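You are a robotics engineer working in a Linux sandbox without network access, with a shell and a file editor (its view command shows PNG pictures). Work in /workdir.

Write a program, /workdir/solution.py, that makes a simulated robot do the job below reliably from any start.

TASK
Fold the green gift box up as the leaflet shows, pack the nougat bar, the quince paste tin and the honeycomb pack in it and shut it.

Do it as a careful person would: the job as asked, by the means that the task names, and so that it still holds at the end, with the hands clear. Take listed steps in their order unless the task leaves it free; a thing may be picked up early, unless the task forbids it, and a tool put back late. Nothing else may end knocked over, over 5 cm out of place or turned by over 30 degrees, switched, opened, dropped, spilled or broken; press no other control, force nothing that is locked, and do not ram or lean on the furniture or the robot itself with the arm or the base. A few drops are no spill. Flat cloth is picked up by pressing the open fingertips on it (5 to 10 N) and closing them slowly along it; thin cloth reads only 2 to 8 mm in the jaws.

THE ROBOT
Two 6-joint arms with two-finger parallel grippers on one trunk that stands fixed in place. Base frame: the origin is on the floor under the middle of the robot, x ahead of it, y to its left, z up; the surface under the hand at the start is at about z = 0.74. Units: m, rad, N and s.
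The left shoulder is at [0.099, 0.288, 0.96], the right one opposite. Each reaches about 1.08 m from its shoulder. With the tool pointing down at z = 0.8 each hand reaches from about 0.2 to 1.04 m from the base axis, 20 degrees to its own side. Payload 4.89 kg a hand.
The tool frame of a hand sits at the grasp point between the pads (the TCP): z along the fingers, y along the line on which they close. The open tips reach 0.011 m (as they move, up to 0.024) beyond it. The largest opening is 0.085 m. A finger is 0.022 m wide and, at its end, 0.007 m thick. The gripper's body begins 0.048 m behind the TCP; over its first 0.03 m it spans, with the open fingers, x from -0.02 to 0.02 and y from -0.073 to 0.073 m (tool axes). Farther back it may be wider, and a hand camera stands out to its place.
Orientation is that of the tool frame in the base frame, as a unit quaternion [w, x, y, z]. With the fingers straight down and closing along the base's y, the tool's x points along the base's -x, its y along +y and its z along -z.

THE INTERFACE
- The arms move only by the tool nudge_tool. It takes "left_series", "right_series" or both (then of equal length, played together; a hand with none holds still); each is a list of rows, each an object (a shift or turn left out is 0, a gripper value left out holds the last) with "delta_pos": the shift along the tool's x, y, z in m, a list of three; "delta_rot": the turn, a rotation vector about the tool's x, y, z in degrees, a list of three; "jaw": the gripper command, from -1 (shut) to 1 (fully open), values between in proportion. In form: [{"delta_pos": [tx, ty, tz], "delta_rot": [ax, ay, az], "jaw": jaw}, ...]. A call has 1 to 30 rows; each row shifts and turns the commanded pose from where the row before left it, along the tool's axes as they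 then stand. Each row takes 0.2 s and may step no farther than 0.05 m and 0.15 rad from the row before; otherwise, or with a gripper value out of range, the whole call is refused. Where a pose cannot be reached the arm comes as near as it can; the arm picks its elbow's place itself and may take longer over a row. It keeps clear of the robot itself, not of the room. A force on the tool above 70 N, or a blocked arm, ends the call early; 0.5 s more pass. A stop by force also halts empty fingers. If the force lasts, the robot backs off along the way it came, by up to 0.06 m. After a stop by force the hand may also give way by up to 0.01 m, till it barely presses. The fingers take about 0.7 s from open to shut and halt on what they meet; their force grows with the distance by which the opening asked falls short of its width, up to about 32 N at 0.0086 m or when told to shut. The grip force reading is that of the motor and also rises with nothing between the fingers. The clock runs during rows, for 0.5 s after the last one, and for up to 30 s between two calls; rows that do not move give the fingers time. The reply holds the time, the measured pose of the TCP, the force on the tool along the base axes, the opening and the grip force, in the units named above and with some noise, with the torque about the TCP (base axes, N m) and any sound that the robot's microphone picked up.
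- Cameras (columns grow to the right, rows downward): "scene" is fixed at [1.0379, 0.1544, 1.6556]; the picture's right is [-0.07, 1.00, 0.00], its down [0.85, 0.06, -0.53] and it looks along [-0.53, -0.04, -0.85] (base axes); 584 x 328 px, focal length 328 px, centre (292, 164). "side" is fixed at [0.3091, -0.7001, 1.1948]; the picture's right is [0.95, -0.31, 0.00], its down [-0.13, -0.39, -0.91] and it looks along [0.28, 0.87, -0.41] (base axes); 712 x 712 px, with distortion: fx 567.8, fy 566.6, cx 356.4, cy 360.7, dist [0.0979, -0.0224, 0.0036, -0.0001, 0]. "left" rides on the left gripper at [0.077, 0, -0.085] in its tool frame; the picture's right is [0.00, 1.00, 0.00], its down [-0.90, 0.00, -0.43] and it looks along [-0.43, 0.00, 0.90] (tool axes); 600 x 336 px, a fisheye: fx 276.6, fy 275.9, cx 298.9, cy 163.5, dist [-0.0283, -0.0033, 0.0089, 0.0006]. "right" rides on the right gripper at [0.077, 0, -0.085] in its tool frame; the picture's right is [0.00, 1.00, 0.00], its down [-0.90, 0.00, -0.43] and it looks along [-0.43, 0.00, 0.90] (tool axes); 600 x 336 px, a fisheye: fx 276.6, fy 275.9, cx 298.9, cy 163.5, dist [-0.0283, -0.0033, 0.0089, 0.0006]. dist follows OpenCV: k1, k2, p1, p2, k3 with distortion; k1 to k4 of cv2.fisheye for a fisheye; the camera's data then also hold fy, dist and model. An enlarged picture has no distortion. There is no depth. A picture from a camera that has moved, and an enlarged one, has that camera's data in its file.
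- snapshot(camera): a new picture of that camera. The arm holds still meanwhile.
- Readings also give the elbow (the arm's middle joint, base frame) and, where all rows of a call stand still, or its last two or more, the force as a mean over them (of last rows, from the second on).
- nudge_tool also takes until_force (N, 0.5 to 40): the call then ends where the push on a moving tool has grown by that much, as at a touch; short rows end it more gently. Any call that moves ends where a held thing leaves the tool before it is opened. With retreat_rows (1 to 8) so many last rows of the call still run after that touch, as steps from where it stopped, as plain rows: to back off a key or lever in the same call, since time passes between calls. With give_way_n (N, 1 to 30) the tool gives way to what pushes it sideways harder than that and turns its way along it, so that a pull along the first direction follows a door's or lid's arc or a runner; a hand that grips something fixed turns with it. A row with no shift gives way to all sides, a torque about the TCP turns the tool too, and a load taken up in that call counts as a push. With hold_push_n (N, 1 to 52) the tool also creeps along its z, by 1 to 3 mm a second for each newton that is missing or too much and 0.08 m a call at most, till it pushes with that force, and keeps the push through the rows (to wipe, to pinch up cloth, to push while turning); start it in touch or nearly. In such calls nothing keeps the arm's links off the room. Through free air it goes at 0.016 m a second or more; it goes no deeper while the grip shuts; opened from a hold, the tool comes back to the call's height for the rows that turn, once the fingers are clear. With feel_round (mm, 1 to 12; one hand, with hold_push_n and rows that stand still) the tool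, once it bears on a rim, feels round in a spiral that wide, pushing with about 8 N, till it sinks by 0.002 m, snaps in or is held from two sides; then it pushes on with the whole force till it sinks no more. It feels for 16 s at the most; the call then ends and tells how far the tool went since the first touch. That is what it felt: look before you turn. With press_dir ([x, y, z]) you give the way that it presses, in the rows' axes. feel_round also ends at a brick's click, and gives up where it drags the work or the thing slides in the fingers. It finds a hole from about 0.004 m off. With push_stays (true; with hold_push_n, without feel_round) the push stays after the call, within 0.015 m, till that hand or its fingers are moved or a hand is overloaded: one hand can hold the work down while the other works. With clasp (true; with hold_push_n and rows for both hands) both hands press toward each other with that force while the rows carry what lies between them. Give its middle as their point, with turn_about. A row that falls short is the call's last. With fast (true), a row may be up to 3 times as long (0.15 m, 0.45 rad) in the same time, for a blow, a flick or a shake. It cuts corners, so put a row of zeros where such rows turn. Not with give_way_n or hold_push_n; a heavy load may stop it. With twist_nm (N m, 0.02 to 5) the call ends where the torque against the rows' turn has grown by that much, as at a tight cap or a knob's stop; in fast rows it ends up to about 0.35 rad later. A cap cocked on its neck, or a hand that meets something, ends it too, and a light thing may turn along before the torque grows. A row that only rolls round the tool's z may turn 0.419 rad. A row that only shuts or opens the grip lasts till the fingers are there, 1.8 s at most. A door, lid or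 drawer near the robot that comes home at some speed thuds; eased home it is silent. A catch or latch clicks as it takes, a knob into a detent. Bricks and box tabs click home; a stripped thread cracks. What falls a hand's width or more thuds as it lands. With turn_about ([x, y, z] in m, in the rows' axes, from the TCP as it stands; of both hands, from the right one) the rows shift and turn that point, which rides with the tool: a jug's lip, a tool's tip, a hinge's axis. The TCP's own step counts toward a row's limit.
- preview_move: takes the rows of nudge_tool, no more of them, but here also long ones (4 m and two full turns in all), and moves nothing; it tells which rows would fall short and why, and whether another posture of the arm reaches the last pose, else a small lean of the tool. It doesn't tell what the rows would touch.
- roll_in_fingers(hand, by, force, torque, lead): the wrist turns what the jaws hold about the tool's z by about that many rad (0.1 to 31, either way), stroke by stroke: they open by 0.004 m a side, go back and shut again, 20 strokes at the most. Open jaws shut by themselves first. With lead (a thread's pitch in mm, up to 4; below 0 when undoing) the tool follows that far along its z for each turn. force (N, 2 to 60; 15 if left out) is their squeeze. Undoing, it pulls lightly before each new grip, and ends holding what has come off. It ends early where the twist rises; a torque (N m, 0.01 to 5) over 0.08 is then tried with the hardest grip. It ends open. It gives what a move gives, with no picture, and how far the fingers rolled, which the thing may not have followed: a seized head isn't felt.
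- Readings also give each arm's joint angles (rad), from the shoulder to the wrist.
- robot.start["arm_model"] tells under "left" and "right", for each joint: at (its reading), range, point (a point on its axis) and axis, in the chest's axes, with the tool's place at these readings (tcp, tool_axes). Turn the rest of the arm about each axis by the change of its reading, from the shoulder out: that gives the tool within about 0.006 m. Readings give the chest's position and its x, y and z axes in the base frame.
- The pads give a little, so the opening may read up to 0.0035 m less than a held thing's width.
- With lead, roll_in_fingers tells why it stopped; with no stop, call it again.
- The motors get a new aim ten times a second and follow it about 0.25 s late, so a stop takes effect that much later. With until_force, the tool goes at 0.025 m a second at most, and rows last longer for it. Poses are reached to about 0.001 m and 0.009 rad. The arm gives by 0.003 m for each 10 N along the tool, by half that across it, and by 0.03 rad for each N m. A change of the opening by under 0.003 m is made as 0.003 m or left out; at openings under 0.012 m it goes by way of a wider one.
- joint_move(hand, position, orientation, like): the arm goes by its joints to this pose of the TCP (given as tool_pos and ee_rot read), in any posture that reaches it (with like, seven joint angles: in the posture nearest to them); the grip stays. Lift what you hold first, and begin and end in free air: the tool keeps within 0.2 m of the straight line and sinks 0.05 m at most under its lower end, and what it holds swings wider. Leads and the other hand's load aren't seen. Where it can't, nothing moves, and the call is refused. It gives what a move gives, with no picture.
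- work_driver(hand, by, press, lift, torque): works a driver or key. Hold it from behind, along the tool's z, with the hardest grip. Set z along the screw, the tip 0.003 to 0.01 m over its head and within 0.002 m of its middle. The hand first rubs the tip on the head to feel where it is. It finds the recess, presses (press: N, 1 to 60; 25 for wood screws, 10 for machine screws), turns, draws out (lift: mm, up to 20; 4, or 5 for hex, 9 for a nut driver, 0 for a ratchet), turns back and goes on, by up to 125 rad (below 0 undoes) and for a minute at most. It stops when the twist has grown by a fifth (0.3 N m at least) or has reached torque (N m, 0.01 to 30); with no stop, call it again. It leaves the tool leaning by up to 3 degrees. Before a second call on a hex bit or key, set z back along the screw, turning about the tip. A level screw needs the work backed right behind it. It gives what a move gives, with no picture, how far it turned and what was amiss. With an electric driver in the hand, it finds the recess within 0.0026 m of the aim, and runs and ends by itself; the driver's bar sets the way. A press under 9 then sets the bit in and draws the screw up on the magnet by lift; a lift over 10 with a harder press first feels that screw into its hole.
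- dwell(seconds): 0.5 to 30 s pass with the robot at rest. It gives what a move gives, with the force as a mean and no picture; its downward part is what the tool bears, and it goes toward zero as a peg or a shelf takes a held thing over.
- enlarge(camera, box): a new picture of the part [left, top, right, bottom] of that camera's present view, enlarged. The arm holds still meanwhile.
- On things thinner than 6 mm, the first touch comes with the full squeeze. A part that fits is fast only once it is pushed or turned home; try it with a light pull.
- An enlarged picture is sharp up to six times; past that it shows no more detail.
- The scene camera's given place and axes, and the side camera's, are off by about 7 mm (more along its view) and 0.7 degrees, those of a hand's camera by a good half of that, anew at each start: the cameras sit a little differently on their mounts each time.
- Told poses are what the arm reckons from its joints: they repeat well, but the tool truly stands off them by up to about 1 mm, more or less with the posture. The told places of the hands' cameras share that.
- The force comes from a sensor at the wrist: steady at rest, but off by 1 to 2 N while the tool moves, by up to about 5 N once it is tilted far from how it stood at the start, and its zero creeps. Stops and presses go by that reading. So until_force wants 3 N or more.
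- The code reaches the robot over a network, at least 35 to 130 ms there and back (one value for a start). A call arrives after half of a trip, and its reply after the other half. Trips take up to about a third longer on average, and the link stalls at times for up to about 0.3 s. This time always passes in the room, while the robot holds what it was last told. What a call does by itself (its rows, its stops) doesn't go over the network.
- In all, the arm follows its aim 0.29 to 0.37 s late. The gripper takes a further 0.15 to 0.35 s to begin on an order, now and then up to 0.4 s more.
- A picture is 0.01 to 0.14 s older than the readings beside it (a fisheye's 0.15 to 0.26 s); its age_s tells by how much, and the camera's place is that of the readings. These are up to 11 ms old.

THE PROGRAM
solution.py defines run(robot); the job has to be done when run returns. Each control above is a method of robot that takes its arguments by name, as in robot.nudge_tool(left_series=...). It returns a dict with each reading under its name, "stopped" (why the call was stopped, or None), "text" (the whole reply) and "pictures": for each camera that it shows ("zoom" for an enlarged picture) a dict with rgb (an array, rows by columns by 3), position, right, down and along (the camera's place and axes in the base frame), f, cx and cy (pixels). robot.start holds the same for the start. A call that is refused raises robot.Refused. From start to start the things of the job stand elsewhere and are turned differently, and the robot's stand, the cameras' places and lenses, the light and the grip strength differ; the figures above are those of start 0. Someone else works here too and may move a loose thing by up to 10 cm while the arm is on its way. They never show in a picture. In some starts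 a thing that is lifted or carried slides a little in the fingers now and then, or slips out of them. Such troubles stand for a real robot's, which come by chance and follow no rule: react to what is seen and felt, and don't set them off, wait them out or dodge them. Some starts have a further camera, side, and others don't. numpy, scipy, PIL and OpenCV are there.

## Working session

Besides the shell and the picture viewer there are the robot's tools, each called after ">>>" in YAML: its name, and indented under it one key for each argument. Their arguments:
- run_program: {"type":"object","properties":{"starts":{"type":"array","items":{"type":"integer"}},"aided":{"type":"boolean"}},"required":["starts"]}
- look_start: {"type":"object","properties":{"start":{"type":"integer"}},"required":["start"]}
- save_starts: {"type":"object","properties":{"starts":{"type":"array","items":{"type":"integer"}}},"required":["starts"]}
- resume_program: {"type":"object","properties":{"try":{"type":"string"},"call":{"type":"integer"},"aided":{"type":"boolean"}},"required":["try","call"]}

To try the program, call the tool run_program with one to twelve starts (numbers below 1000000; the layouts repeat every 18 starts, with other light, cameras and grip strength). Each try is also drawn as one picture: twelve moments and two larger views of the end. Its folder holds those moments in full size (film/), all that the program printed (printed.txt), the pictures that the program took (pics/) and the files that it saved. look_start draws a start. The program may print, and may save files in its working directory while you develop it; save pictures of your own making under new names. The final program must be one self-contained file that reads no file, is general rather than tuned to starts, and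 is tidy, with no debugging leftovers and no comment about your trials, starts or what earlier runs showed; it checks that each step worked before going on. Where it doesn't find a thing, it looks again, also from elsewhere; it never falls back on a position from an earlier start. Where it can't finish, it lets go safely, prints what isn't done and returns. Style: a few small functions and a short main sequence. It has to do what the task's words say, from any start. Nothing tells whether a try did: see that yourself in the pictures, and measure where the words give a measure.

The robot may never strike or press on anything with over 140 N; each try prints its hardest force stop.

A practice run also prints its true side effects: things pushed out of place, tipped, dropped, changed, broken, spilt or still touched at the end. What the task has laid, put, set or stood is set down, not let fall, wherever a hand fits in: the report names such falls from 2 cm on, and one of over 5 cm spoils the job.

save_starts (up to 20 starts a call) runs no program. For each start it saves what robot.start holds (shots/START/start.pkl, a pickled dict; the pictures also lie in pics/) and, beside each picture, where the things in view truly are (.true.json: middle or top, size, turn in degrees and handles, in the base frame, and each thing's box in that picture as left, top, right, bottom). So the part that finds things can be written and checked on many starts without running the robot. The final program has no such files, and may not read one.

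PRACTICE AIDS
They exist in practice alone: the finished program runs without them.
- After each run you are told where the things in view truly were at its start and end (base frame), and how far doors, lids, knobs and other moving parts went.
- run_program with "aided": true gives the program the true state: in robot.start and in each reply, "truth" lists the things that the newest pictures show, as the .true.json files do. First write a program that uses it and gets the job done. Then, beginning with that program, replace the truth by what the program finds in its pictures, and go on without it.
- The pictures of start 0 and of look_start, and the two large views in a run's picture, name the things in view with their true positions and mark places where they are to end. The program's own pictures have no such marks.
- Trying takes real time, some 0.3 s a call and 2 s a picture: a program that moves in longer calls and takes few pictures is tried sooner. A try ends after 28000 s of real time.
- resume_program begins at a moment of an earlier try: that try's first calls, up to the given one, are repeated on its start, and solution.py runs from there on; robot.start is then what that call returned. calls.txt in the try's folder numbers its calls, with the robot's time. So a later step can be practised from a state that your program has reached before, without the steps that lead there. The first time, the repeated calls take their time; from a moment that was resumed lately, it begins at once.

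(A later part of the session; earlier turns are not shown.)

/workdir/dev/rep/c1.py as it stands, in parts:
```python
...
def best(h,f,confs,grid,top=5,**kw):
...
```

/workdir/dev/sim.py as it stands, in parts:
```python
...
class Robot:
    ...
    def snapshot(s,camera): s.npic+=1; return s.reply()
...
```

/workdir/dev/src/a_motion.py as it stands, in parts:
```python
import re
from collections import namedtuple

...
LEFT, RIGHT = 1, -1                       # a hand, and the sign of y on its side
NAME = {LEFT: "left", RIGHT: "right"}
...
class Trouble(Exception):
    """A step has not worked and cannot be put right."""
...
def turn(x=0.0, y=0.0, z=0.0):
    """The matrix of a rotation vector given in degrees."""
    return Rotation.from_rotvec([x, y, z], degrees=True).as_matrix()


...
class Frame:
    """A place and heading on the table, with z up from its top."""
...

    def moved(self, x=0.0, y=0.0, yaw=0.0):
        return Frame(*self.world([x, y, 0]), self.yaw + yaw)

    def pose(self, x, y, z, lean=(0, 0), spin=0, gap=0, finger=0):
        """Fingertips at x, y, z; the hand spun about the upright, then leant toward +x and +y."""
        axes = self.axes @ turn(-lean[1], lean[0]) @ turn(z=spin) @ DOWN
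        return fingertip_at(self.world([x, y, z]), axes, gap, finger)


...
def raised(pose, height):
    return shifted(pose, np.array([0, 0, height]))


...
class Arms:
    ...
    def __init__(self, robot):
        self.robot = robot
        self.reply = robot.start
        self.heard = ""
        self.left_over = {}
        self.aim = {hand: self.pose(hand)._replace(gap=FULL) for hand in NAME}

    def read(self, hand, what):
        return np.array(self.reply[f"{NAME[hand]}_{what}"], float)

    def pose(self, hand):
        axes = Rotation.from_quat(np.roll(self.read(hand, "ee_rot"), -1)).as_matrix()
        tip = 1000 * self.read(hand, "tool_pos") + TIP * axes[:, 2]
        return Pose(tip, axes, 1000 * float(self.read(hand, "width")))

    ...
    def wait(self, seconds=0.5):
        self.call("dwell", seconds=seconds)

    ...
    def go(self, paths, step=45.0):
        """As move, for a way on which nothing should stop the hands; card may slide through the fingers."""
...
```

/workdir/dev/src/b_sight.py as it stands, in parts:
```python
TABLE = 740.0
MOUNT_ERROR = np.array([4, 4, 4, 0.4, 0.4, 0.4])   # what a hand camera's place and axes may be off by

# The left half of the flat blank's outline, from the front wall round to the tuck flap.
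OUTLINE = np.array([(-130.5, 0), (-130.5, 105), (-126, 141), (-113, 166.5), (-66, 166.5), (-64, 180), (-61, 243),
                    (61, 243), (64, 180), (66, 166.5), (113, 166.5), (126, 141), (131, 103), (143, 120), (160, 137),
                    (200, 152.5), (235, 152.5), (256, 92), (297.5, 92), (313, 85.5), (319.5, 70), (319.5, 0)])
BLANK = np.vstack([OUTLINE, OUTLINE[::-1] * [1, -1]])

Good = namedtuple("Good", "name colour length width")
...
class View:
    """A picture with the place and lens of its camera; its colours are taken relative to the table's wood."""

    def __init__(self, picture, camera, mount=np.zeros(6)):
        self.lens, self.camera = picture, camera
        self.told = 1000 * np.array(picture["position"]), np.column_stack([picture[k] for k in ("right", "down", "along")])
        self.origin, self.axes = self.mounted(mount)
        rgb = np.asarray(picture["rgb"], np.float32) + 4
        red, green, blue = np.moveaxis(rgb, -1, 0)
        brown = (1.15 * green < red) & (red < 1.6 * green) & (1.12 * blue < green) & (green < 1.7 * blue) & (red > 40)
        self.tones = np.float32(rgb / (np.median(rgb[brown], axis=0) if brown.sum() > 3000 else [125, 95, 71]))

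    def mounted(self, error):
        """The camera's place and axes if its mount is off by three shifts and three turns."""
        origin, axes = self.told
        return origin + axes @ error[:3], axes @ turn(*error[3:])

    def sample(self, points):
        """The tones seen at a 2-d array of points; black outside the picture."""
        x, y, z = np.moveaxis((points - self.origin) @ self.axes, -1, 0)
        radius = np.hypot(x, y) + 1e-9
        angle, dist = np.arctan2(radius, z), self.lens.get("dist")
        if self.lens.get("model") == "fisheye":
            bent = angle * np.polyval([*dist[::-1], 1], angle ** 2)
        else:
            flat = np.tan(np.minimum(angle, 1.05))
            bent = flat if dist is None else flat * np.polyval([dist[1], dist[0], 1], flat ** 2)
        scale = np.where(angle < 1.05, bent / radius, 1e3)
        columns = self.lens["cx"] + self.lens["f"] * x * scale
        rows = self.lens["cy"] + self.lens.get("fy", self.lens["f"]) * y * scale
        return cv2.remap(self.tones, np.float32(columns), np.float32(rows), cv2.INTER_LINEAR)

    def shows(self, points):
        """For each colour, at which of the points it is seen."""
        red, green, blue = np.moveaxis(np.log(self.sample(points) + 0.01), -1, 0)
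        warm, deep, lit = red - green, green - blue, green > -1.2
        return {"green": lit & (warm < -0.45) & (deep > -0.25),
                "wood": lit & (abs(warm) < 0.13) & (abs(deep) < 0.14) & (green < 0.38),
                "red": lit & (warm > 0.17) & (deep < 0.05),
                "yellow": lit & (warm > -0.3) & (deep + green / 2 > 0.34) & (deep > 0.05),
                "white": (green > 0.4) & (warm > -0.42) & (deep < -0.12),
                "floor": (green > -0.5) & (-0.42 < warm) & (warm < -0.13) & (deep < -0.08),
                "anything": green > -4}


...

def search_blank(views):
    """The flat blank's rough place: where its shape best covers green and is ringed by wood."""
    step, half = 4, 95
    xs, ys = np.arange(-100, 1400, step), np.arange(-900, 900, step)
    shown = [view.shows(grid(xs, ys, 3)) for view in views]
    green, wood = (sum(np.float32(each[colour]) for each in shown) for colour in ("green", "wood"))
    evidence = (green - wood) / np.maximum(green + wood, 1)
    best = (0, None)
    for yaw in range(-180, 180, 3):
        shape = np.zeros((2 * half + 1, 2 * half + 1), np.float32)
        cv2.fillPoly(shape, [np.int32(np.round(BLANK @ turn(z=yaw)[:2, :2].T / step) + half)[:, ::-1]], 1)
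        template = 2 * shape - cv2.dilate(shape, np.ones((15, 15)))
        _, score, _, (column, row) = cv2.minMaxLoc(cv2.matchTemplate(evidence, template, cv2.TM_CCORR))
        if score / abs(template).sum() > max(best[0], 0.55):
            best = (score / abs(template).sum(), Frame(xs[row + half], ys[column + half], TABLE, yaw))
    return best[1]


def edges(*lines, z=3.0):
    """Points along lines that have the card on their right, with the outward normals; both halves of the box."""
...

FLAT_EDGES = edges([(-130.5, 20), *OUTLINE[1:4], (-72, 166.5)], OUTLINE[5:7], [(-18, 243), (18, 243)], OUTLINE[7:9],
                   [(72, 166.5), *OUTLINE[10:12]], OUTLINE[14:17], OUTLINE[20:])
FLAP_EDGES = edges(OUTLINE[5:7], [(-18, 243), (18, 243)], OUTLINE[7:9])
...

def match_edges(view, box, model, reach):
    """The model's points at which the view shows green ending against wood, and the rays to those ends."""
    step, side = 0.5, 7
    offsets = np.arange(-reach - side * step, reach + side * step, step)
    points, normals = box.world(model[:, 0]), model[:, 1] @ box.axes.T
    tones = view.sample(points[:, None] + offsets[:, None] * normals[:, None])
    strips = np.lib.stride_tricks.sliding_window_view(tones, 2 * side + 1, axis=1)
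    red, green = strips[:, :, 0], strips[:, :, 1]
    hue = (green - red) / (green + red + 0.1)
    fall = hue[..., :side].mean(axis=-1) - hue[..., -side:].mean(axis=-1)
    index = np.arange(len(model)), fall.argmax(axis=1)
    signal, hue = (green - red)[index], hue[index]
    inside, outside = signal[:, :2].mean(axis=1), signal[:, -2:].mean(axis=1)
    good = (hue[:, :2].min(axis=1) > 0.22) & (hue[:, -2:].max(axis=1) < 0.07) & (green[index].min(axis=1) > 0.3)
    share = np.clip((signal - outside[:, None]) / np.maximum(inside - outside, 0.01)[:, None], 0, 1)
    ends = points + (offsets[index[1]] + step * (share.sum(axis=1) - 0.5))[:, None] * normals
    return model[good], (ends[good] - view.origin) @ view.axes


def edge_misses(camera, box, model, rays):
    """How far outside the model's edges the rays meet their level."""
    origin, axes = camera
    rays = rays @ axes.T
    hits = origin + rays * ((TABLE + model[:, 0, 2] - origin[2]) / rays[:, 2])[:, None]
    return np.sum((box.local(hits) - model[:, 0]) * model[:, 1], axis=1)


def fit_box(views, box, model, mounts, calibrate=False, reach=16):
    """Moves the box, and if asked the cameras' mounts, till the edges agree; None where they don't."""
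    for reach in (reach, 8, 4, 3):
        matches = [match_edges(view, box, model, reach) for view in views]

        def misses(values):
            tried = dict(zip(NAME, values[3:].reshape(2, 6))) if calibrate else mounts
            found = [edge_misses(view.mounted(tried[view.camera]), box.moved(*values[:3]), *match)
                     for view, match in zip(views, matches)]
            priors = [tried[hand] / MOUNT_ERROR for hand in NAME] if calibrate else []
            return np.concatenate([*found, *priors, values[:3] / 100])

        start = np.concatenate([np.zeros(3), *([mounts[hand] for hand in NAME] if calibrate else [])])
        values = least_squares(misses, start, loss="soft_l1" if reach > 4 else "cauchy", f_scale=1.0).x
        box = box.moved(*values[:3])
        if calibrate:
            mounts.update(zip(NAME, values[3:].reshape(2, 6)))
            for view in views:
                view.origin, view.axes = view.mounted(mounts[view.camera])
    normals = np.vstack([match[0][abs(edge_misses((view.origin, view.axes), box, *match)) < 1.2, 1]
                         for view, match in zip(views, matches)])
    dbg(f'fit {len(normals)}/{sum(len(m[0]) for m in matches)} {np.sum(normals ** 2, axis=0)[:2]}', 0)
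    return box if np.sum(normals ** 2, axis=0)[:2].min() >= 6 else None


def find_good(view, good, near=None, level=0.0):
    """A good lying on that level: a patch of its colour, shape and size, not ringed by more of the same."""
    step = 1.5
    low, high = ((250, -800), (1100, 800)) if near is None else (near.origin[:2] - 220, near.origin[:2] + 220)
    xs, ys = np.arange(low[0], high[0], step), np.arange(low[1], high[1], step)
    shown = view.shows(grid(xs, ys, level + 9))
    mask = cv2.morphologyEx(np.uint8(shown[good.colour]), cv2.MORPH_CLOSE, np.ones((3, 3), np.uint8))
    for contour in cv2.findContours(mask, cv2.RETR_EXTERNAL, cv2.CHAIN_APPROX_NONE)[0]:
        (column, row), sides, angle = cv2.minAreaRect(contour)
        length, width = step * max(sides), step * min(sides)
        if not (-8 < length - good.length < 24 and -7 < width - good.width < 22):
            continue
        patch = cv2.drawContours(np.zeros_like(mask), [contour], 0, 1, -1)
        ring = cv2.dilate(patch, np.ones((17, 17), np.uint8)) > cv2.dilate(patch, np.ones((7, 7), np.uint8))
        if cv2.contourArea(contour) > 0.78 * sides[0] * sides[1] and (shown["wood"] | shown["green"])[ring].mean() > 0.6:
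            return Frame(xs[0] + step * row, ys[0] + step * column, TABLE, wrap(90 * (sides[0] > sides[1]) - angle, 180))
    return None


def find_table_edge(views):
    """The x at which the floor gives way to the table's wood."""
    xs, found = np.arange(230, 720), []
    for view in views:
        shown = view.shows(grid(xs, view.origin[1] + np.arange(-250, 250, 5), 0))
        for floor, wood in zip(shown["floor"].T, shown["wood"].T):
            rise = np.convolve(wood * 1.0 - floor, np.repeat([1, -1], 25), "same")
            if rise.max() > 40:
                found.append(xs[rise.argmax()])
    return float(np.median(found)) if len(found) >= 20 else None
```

```bash
cd /workdir/dev/src; python3 - <<'E'
import re
s=open('b_sight.py').read()
s=s.replace('''TABLE = 740.0
''','''TABLE = 740.0
ROOM = Frame(0, 0, TABLE)
SCENE = 0                                 # the fixed camera; a hand's camera goes by its hand
''')
s=s.replace('''OUTLINE = np.array([(-130.5, 0), (-130.5, 105), (-126, 141), (-113, 166.5), (-66, 166.5), (-64, 180), (-61, 243),
                    (61, 243), (64, 180), (66, 166.5), (113, 166.5), (126, 141), (131, 103), (143, 120), (160, 137),
                    (200, 152.5), (235, 152.5), (256, 92), (297.5, 92), (313, 85.5), (319.5, 70), (319.5, 0)])
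BLANK = np.vstack([OUTLINE, OUTLINE[::-1] * [1, -1]])
''','''OUTLINE = np.array([(-130.7, 0), (-130.7, 100), (-129, 109), (-126, 141), (-113, 166.5), (-66, 166.5), (-63.6, 180),
                    (-60.6, 242.5), (60.6, 242.5), (63.6, 180), (66, 166.5), (113, 166.5), (126, 141), (131, 103),
                    (143, 120), (160, 137), (200, 152.5), (235, 152.5), (256, 92), (297.5, 92), (313, 85.5),
                    (319.5, 70), (319.5, 0)])
BLANK = np.vstack([OUTLINE, OUTLINE[::-1] * [1, -1]])
FOOTPRINT = np.array([(-68, -110), (-68, 110), (68, 110), (68, -110)])
''')
s=s.replace('''    def __init__(self, picture, camera, mount=np.zeros(6)):
        self.lens, self.camera = picture, camera
        self.told = 1000 * np.array(picture["position"]), np.column_stack([picture[k] for k in ("right", "down", "along")])
        self.origin, self.axes = self.mounted(mount)
''','''    def __init__(self, picture, mount):
        self.lens, self.mount = picture, mount
''')
s=s.replace('''    def mounted(self, error):
        """The camera's place and axes if its mount is off by three shifts and three turns."""
        origin, axes = self.told
        return origin + axes @ error[:3], axes @ turn(*error[3:])
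''','''    def camera(self):
        """The camera's place and axes, put right by the three shifts and three turns that its mount is off by."""
        axes = np.column_stack([self.lens[key] for key in ("right", "down", "along")])
        return 1000 * np.array(self.lens["position"]) + axes @ self.mount[:3], axes @ turn(*self.mount[3:])
''')
s=s.replace('''        x, y, z = np.moveaxis((points - self.origin) @ self.axes, -1, 0)
''','''        origin, axes = self.camera()
        x, y, z = np.moveaxis((points - origin) @ axes, -1, 0)
''')
s=s.replace('''                "floor": (green > -0.5) & (-0.42 < warm) & (warm < -0.13) & (deep < -0.08),
                "anything": green > -4}
''','''                "floor": (green > -0.5) & (-0.42 < warm) & (warm < -0.13) & (deep < -0.08)}


def look(arms, *cameras):
    """New views; the hands rest first, since a picture is older than the readings beside it."""
    arms.wait()
    names = [NAME.get(camera, "scene") for camera in cameras]
    return [View(arms.robot.snapshot(camera=name)["pictures"][name], arms.mounts[camera])
            for camera, name in zip(cameras, names)]
''')
s=s.replace('''def search_blank(views):
    """The flat blank's rough place: where its shape best covers green and is ringed by wood."""''','''def search_box(views, outline=BLANK, yaws=range(-180, 180, 3)):
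    """The box's rough place: where the outline best covers green and is ringed by wood."""''')
s=s.replace("for yaw in range(-180, 180, 3):","for yaw in yaws:").replace("np.round(BLANK @ turn","np.round(outline @ turn").replace("max(best[0], 0.55)","max(best[0], 0.45)")
a=s.index('FLAT_EDGES = edges'); b=s.index('def match_edges')
s=s[:a]+'''FLAP_EDGES = edges(OUTLINE[6:8], [(-18, 242.5), (18, 242.5)], OUTLINE[8:10])
FLAT_EDGES = np.vstack([FLAP_EDGES, edges([(-130.7, 20), OUTLINE[1]], [*OUTLINE[3:5], (-72, 166.5)],
                                          [(72, 166.5), *OUTLINE[11:13]], OUTLINE[15:18], OUTLINE[21:])])
FOOT_EDGES = edges([(-68, 10), (-68, 100)], [(-60, 110), (60, 110)], z=1.0)


'''+s[b:]
s=s.replace('''    return model[good], (ends[good] - view.origin) @ view.axes
''','''    origin, axes = view.camera()
    return model[good], (ends[good] - origin) @ axes
''')
s=s.replace('''def edge_misses(camera, box, model, rays):''','''def edge_misses(view, box, model, rays):''').replace("    origin, axes = camera\n","    origin, axes = view.camera()\n")
a=s.index('def fit_box'); b=s.index('def find_good')
s=s[:a]+'''def fit_box(views, box, model, mounts=()):
    """Moves the box, and any cameras' mounts that are given, till the edges agree; None where they don't."""
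    def misses(values):
        for mount, error in zip(mounts, values[3:].reshape(-1, 6)):
            mount[:] = error
        found = [edge_misses(view, box.moved(*values[:3]), *match) for view, match in zip(views, matches)]
        return np.concatenate([*found, *(mount / MOUNT_ERROR for mount in mounts), values[:3] / 100])

    for reach, loss in ((16, "soft_l1"), (8, "soft_l1"), (4, "cauchy"), (3, "cauchy")):
        matches = [match_edges(view, box, model, reach) for view in views]
        values = least_squares(misses, np.concatenate([np.zeros(3), *mounts]), loss=loss).x
        close = abs(misses(values)) < 1.2
        box = box.moved(*values[:3])
    normals = np.vstack([points[:, 1] for points, _ in matches])
    support = np.sum(normals[close[:len(normals)]] ** 2, axis=0)[:2]
    note(f'fit {close[:len(normals)].sum()}/{len(normals)} {support}')
    return box if support.min() >= 6 else None


'''+s[b:]
s=s.replace('''def find_good(view, good, near=None, level=0.0):
    """A good lying on that level: a patch of its colour, shape and size, not ringed by more of the same."""''','''def find_good(view, good, near=None, level=0.0):
    """A good lying on that level: a patch of its colour, shape and size amid the table or the box."""''')
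s=s.replace('''(shown["wood"] | shown["green"])[ring].mean() > 0.6''','''amid[ring].mean() > 0.6''')
s=s.replace('''    mask = cv2.morphologyEx(''','''    amid = shown["wood"] | shown["green"] | (level > 0)
    mask = cv2.morphologyEx(''')
s=s.replace("view.origin[1] + np.arange","view.camera()[0][1] + np.arange")
s+='''

def is_bare(views, points):
    """Whether bare table or floor is seen at these points."""
    shown = [view.shows(np.array([points], float)) for view in views]
    return any((each["wood"] | each["floor"]).mean() > 0.7 for each in shown)


def search(arms, finder, what, views=()):
    """What the finder makes of the views at hand, or else of new ones from one place after another."""
    found = views and finder(views)
    for x, y in ((440, 230), (600, 420), (680, 200), (480, 480), (720, 480)):
        if not found:
            arms.go({hand: [above(arms, hand, 280), ROOM.pose(x, hand * y, 280)] for hand in NAME})
            found = finder(look(arms, LEFT, RIGHT, SCENE))
    if not found:
        raise Trouble(f"{what} was not found")
    return found


def above(arms, hand, height):
    """The hand's pose, raised to that height over the table unless it is there already."""
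    return raised(arms.aim[hand], max(0, TABLE + height - arms.aim[hand].tip[2]))
'''
open('b_sight.py','w').write(s)
s=open('a_motion.py').read()
s=s.replace('''        self.left_over = {}
''','''        self.left_over = {}
        self.mounts = defaultdict(lambda: np.zeros(6))
''').replace("import namedtuple","import defaultdict, namedtuple")
s=s.replace('''    def moved(self''','''    def distance(self, other):
        return np.linalg.norm(self.origin - other.origin)

    def moved(self''')
open('a_motion.py','w').write(s)
E
cat b_sight.py | sed -n 1,200p | head -5
```

```text
TABLE = 740.0
ROOM = Frame(0, 0, TABLE)
SCENE = 0                                 # the fixed camera; a hand's camera goes by its hand
MOUNT_ERROR = np.array([4, 4, 4, 0.4, 0.4, 0.4])   # what a hand camera's place and axes may be off by
```

```bash
cd /workdir/runs; grep -h -E "taken|carried|^(nougat|quince|honey)|side eff|Side|spoil|dent" 010_start{2,4,9}/printed.txt | cut -c1-200; tail -12 010_start2/printed.txt | cut -c1-400; tail -30 013_start11/printed.txt | cut -c1-260
```

```text
[6s] taken 51.5 4.6 |  | [0.668, -0.049, 0.741] 243.0 0 L [0.  0.3 0.2] R [-0.7 -0.2 -0.7]
[7s] carried 51.5 |  | [0.668, -0.049, 0.741] 243.0 0 L [-0.1  0.2  0.7] R [ 0.  -0.3 -1. ]
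nougat bar [ 580. -440.  740.] [0.579, -0.44, 0.749] 180.0
[15s] taken 54.7 4.3 |  | [0.668, -0.049, 0.741] 243.0 0 L [ 0.5 -0.2  0.4] R [-0.1 -0.2  0.2]
[18s] carried 54.7 |  | [0.668, -0.049, 0.741] 243.0 0 L [ 0.1 -0.5 -1. ] R [ 0.  -0.1  0.1]
honeycomb pack [650. 440. 740.] [0.651, 0.44, 0.749] 0.0
[25s] taken 55.2 2.2 |  | [0.668, -0.049, 0.741] 243.0 0 L [0.6 0.2 0. ] R [-0.3 -0.6 -0.2]
[27s] carried 55.2 |  | [0.668, -0.049, 0.741] 243.0 0 L [ 0.5 -0.7 -1.4] R [ 0.  -0.6  0.2]
quince paste tin [510. 440. 740.] [0.51, 0.44, 0.749] 0.0
[7s] taken 55.1 30.0 |  | [0.699, 0.144, 0.741] -69.0 0 L [-1.   0.3 -0.2] R [ 0.3 -0.4 -0.2]
[9s] carried 55.1 |  | [0.699, 0.144, 0.741] -69.0 0 L [-0.3  0.  -1.6] R [ 0.4 -0.2 -0.6]
quince paste tin [560. 476. 740.] [0.561, 0.476, 0.749] -180.0
[17s] taken 53.9 32.1 |  | [0.699, 0.144, 0.741] -69.0 0 L [-1.3 -0.4  4.5] R [0.4 0.2 0.3]
[19s] carried 53.9 |  | [0.699, 0.144, 0.741] -69.0 0 L [-0.4  0.2 -0.8] R [0.5 0.1 0.5]
honeycomb pack [840. 476. 740.] [0.841, 0.476, 0.749] -180.0
[26s] taken 49.3 24.4 |  | [0.699, 0.144, 0.741] -69.0 0 L [-0.2  0.1 -0.2] R [ 0.6 -0.4 -0.1]
[29s] carried 49.3 |  | [0.699, 0.144, 0.741] -69.0 0 L [0.  0.2 0.4] R [ 1.2 -0.1 -1.5]
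nougat bar [ 700. -440.  740.] [0.7, -0.44, 0.749] 0.0
[5s] taken 51.2 0.1 |  | [0.625, -0.091, 0.741] 57.0 0 L [0.2 0.5 0.1] R [0. 0. 0.]
[8s] carried 51.2 |  | [0.625, -0.091, 0.741] 57.0 0 L [0.  0.3 0.3] R [ 0.2 -0.1  0.1]
honeycomb pack [570. 440. 740.] [0.515, 0.34, 0.749] -54.0
[15s] taken 54.9 21.6 |  | [0.625, -0.091, 0.741] 57.0 0 L [ 0.6  0.1 -0.2] R [ 0.  -0.3  0. ]
[18s] carried 54.9 |  | [0.625, -0.091, 0.741] 57.0 0 L [ 0.4 -0.1 -0.8] R [-0.1 -0.3 -0.4]
quince paste tin [710. 440. 740.] [0.71, 0.439, 0.749] -180.0
[25s] taken 55.2 2.2 |  | [0.668, -0.049, 0.741] 243.0 0 L [0.6 0.2 0. ] R [-0.3 -0.6 -0.2]
[27s] carried 55.2 |  | [0.668, -0.049, 0.741] 243.0 0 L [ 0.5 -0.7 -1.4] R [ 0.  -0.6  0.2]
quince paste tin [510. 440. 740.] [0.51, 0.44, 0.749] 0.0
[34s] pressed |  | [0.668, -0.049, 0.742] 243.0 0 L [-4.1  2.9 15.6] R [-5.9 -3.6 17.5]
[38s] slid to [554.3  25.6 740. ] -58 |  | [0.608, 0.027, 0.742] -84.0 0 L [ 7.6  0.6 13.3] R [-1.9 -7.7 17. ]
[43s] pressed |  | [0.606, 0.027, 0.741] -83.0 0 L [-5.4  3.8 18.9] R [-4.4 -1.2 17.6]
[46s] slid to [547.5  19.9 740. ] -42 |  | [0.593, 0.033, 0.741] -69.0 0 L [ 8.   3.2 14.8] R [-8.2 -3.6 19.1]
[51s] pressed |  | [0.593, 0.033, 0.741] -69.0 0 L [-5.1  2.2 15.9] R [-3.6 -3.8 15.3]
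[54s] slid to [545.3  17.  740. ] -34 |  | [0.579, 0.03, 0.741] -56.0 0 L [ 8.2  3.2 15.3] R [-8.8 -2.7 16.9]
[58s] pressed |  | [0.579, 0.03, 0.741] -56.0 0 L [-2.9  4.4 15.4] R [-3.9 -1.9 17.8]
[62s] slid to [510.   0. 740.] 0 | RBE=1 | [0.538, 0.021, 0.741] -22.0 0 L [ 6.8  5.9 16.3] R [-7.7 -4.  18.6]
[64s] placed | RBE=1 | [0.538, 0.021, 0.741] -22.0 0 L [-0.3  0.3  0. ] R [ 0.1 -0.2 -0.7]
left_gripper_force: 18.6
left_joint angles: [0.387, 0.881, 0.0, 1.599, 2.803, 0.888, 0.469]
left_elbow: [0.3609, 0.29, 1.23]
right_ | BW=85 FW=84 LBE=86 LFE=87 lid=1 RBE=90 RFE=90 RIW=121 ROW=90 RWT=58 | [0.627, -0.051, 0.742] -2.0 0 L [0.  0.3 1.3] R [0.  1.3 2. ]
[159s] near foot | BW=85 FW=84 LBE=86 LFE=87 lid=1 RBE=90 RFE=90 RIW=121 ROW=90 RWT=58 | [0.627, -0.051, 0.742] -2.0 0 L [0.  0.3 1.3] R [0.  1.3 2. ]
[162s] foot | BW=85 FW=84 LBE=86 LFE=87 lid=1 RBE=90 RFE=90 RIW=121 ROW=90 RWT=59 | [0.627, -0.052, 0.741] -2.0 0 L [-1.6  3.6 10.3] R [ 1.4 -0.1  1.2]
[163s] opened | BW=85 FW=84 LBE=86 LFE=87 lid=1 RBE=90 RFE=90 RIW=120 ROW=90 RWT=59 | [0.627, -0.052, 0.741] -2.0 0 L [-1.6  3.2 10.3] R [0.4 0.1 0.9]
[165s] above | BW=85 FW=84 LBE=86 LFE=87 lid=1 RBE=90 RFE=90 RIW=120 ROW=90 RWT=59 | [0.627, -0.052, 0.741] -2.0 0 L [-1.4  3.  10.3] R [-0.5  1.  -0.3]
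[167s] top 0 z 74.8 | BW=85 FW=84 LBE=86 LFE=87 lid=1 RBE=90 RFE=90 RIW=120 ROW=90 RWT=60 | [0.627, -0.052, 0.741] -2.0 0 L [-1.2  2.9 10.1] R [0.2 0.9 2.5]
[168s] top 14 z 73.9 | BW=85 FW=84 LBE=86 LFE=87 lid=1 RBE=90 RFE=90 RIW=114 ROW=90 RWT=66 | [0.627, -0.052, 0.741] -2.0 0 L [-0.5  2.6 10. ] R [-3.2  2.5 13. ]
[169s] top 21 z 73.0 | BW=85 FW=84 LBE=86 LFE=87 lid=1 RBE=90 RFE=90 RIW=106 ROW=90 RWT=74 | [0.627, -0.052, 0.741] -2.0 0 L [-0.7  2.9 10.1] R [-0.6  2.4 12.9]
[170s] top 28 z 72.2 | BW=85 FW=84 LBE=86 LFE=87 lid=1 RBE=90 RFE=90 RIW=100 ROW=90 RWT=80 | [0.627, -0.052, 0.741] -2.0 0 L [-0.1  2.2  9.2] R [-4.7  2.2 20.9] heard: click, click
[171s] top 35 z 72.0 | BW=88 FW=88 LBE=86 LFE=87 lid=1 RBE=90 RFE=90 RIW=98 ROW=90 RWT=82 | [0.627, -0.052, 0.741] -2.0 0 L [0.2 2.  9.2] R [-8.1  2.1 25.5]
[172s] top 46 z 70.5 | BW=88 FW=88 LBE=86 LFE=87 lid=1 RBE=90 RFE=90 RIW=86 ROW=90 RWT=95 | [0.627, -0.052, 0.741] -2.0 0 L [0.6 1.9 9. ] R [-9.2  1.7 32.2]
[173s] off | BW=88 FW=88 LBE=86 LFE=87 lid=1 RBE=90 RFE=90 RIW=86 ROW=90 RWT=95 | [0.627, -0.052, 0.741] -2.0 0 L [-0.7  3.8 10.3] R [0.3 1.2 0.2]
[174s] free | BW=88 FW=88 LBE=86 LFE=87 lid=1 RBE=90 RFE=90 RIW=86 ROW=90 RWT=94 | [0.627, -0.054, 0.741] -2.0 0 L [ 0.1 -0.3  1.5] R [0.1 1.3 0.5]
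Traceback (most recent call last):
  File "solution.py", line 401, in run
    take_over(arms,R,B()); lift_side_flap(arms,B(),L); b=B(); at=roll3(arms,b,L); press_top(arms,at,L)
                           ~~~~~~~~~~~~~~^^^^^^^^^^^^
  File "solution.py", line 290, in lift_side_flap
    arms.go({side: [raised(lifter(0, -10), 70), raised(lifter(0, -10), 8)]})
    ~~~~~~~^^^^^^^^^^^^^^^^^^^^^^^^^^^^^^^^^^^^^^^^^^^^^^^^^^^^^^^^^^^^^^^^^
  File "solution.py", line 144, in go
    raise Trouble(f"a move was stopped: {stopped}")
<run_path>.Trouble: a move was stopped: stopped in row 13 (left hand): the force on the tool passed its limit at 70 N (the readings are from after the stop); the commanded pose is now the measured one
```

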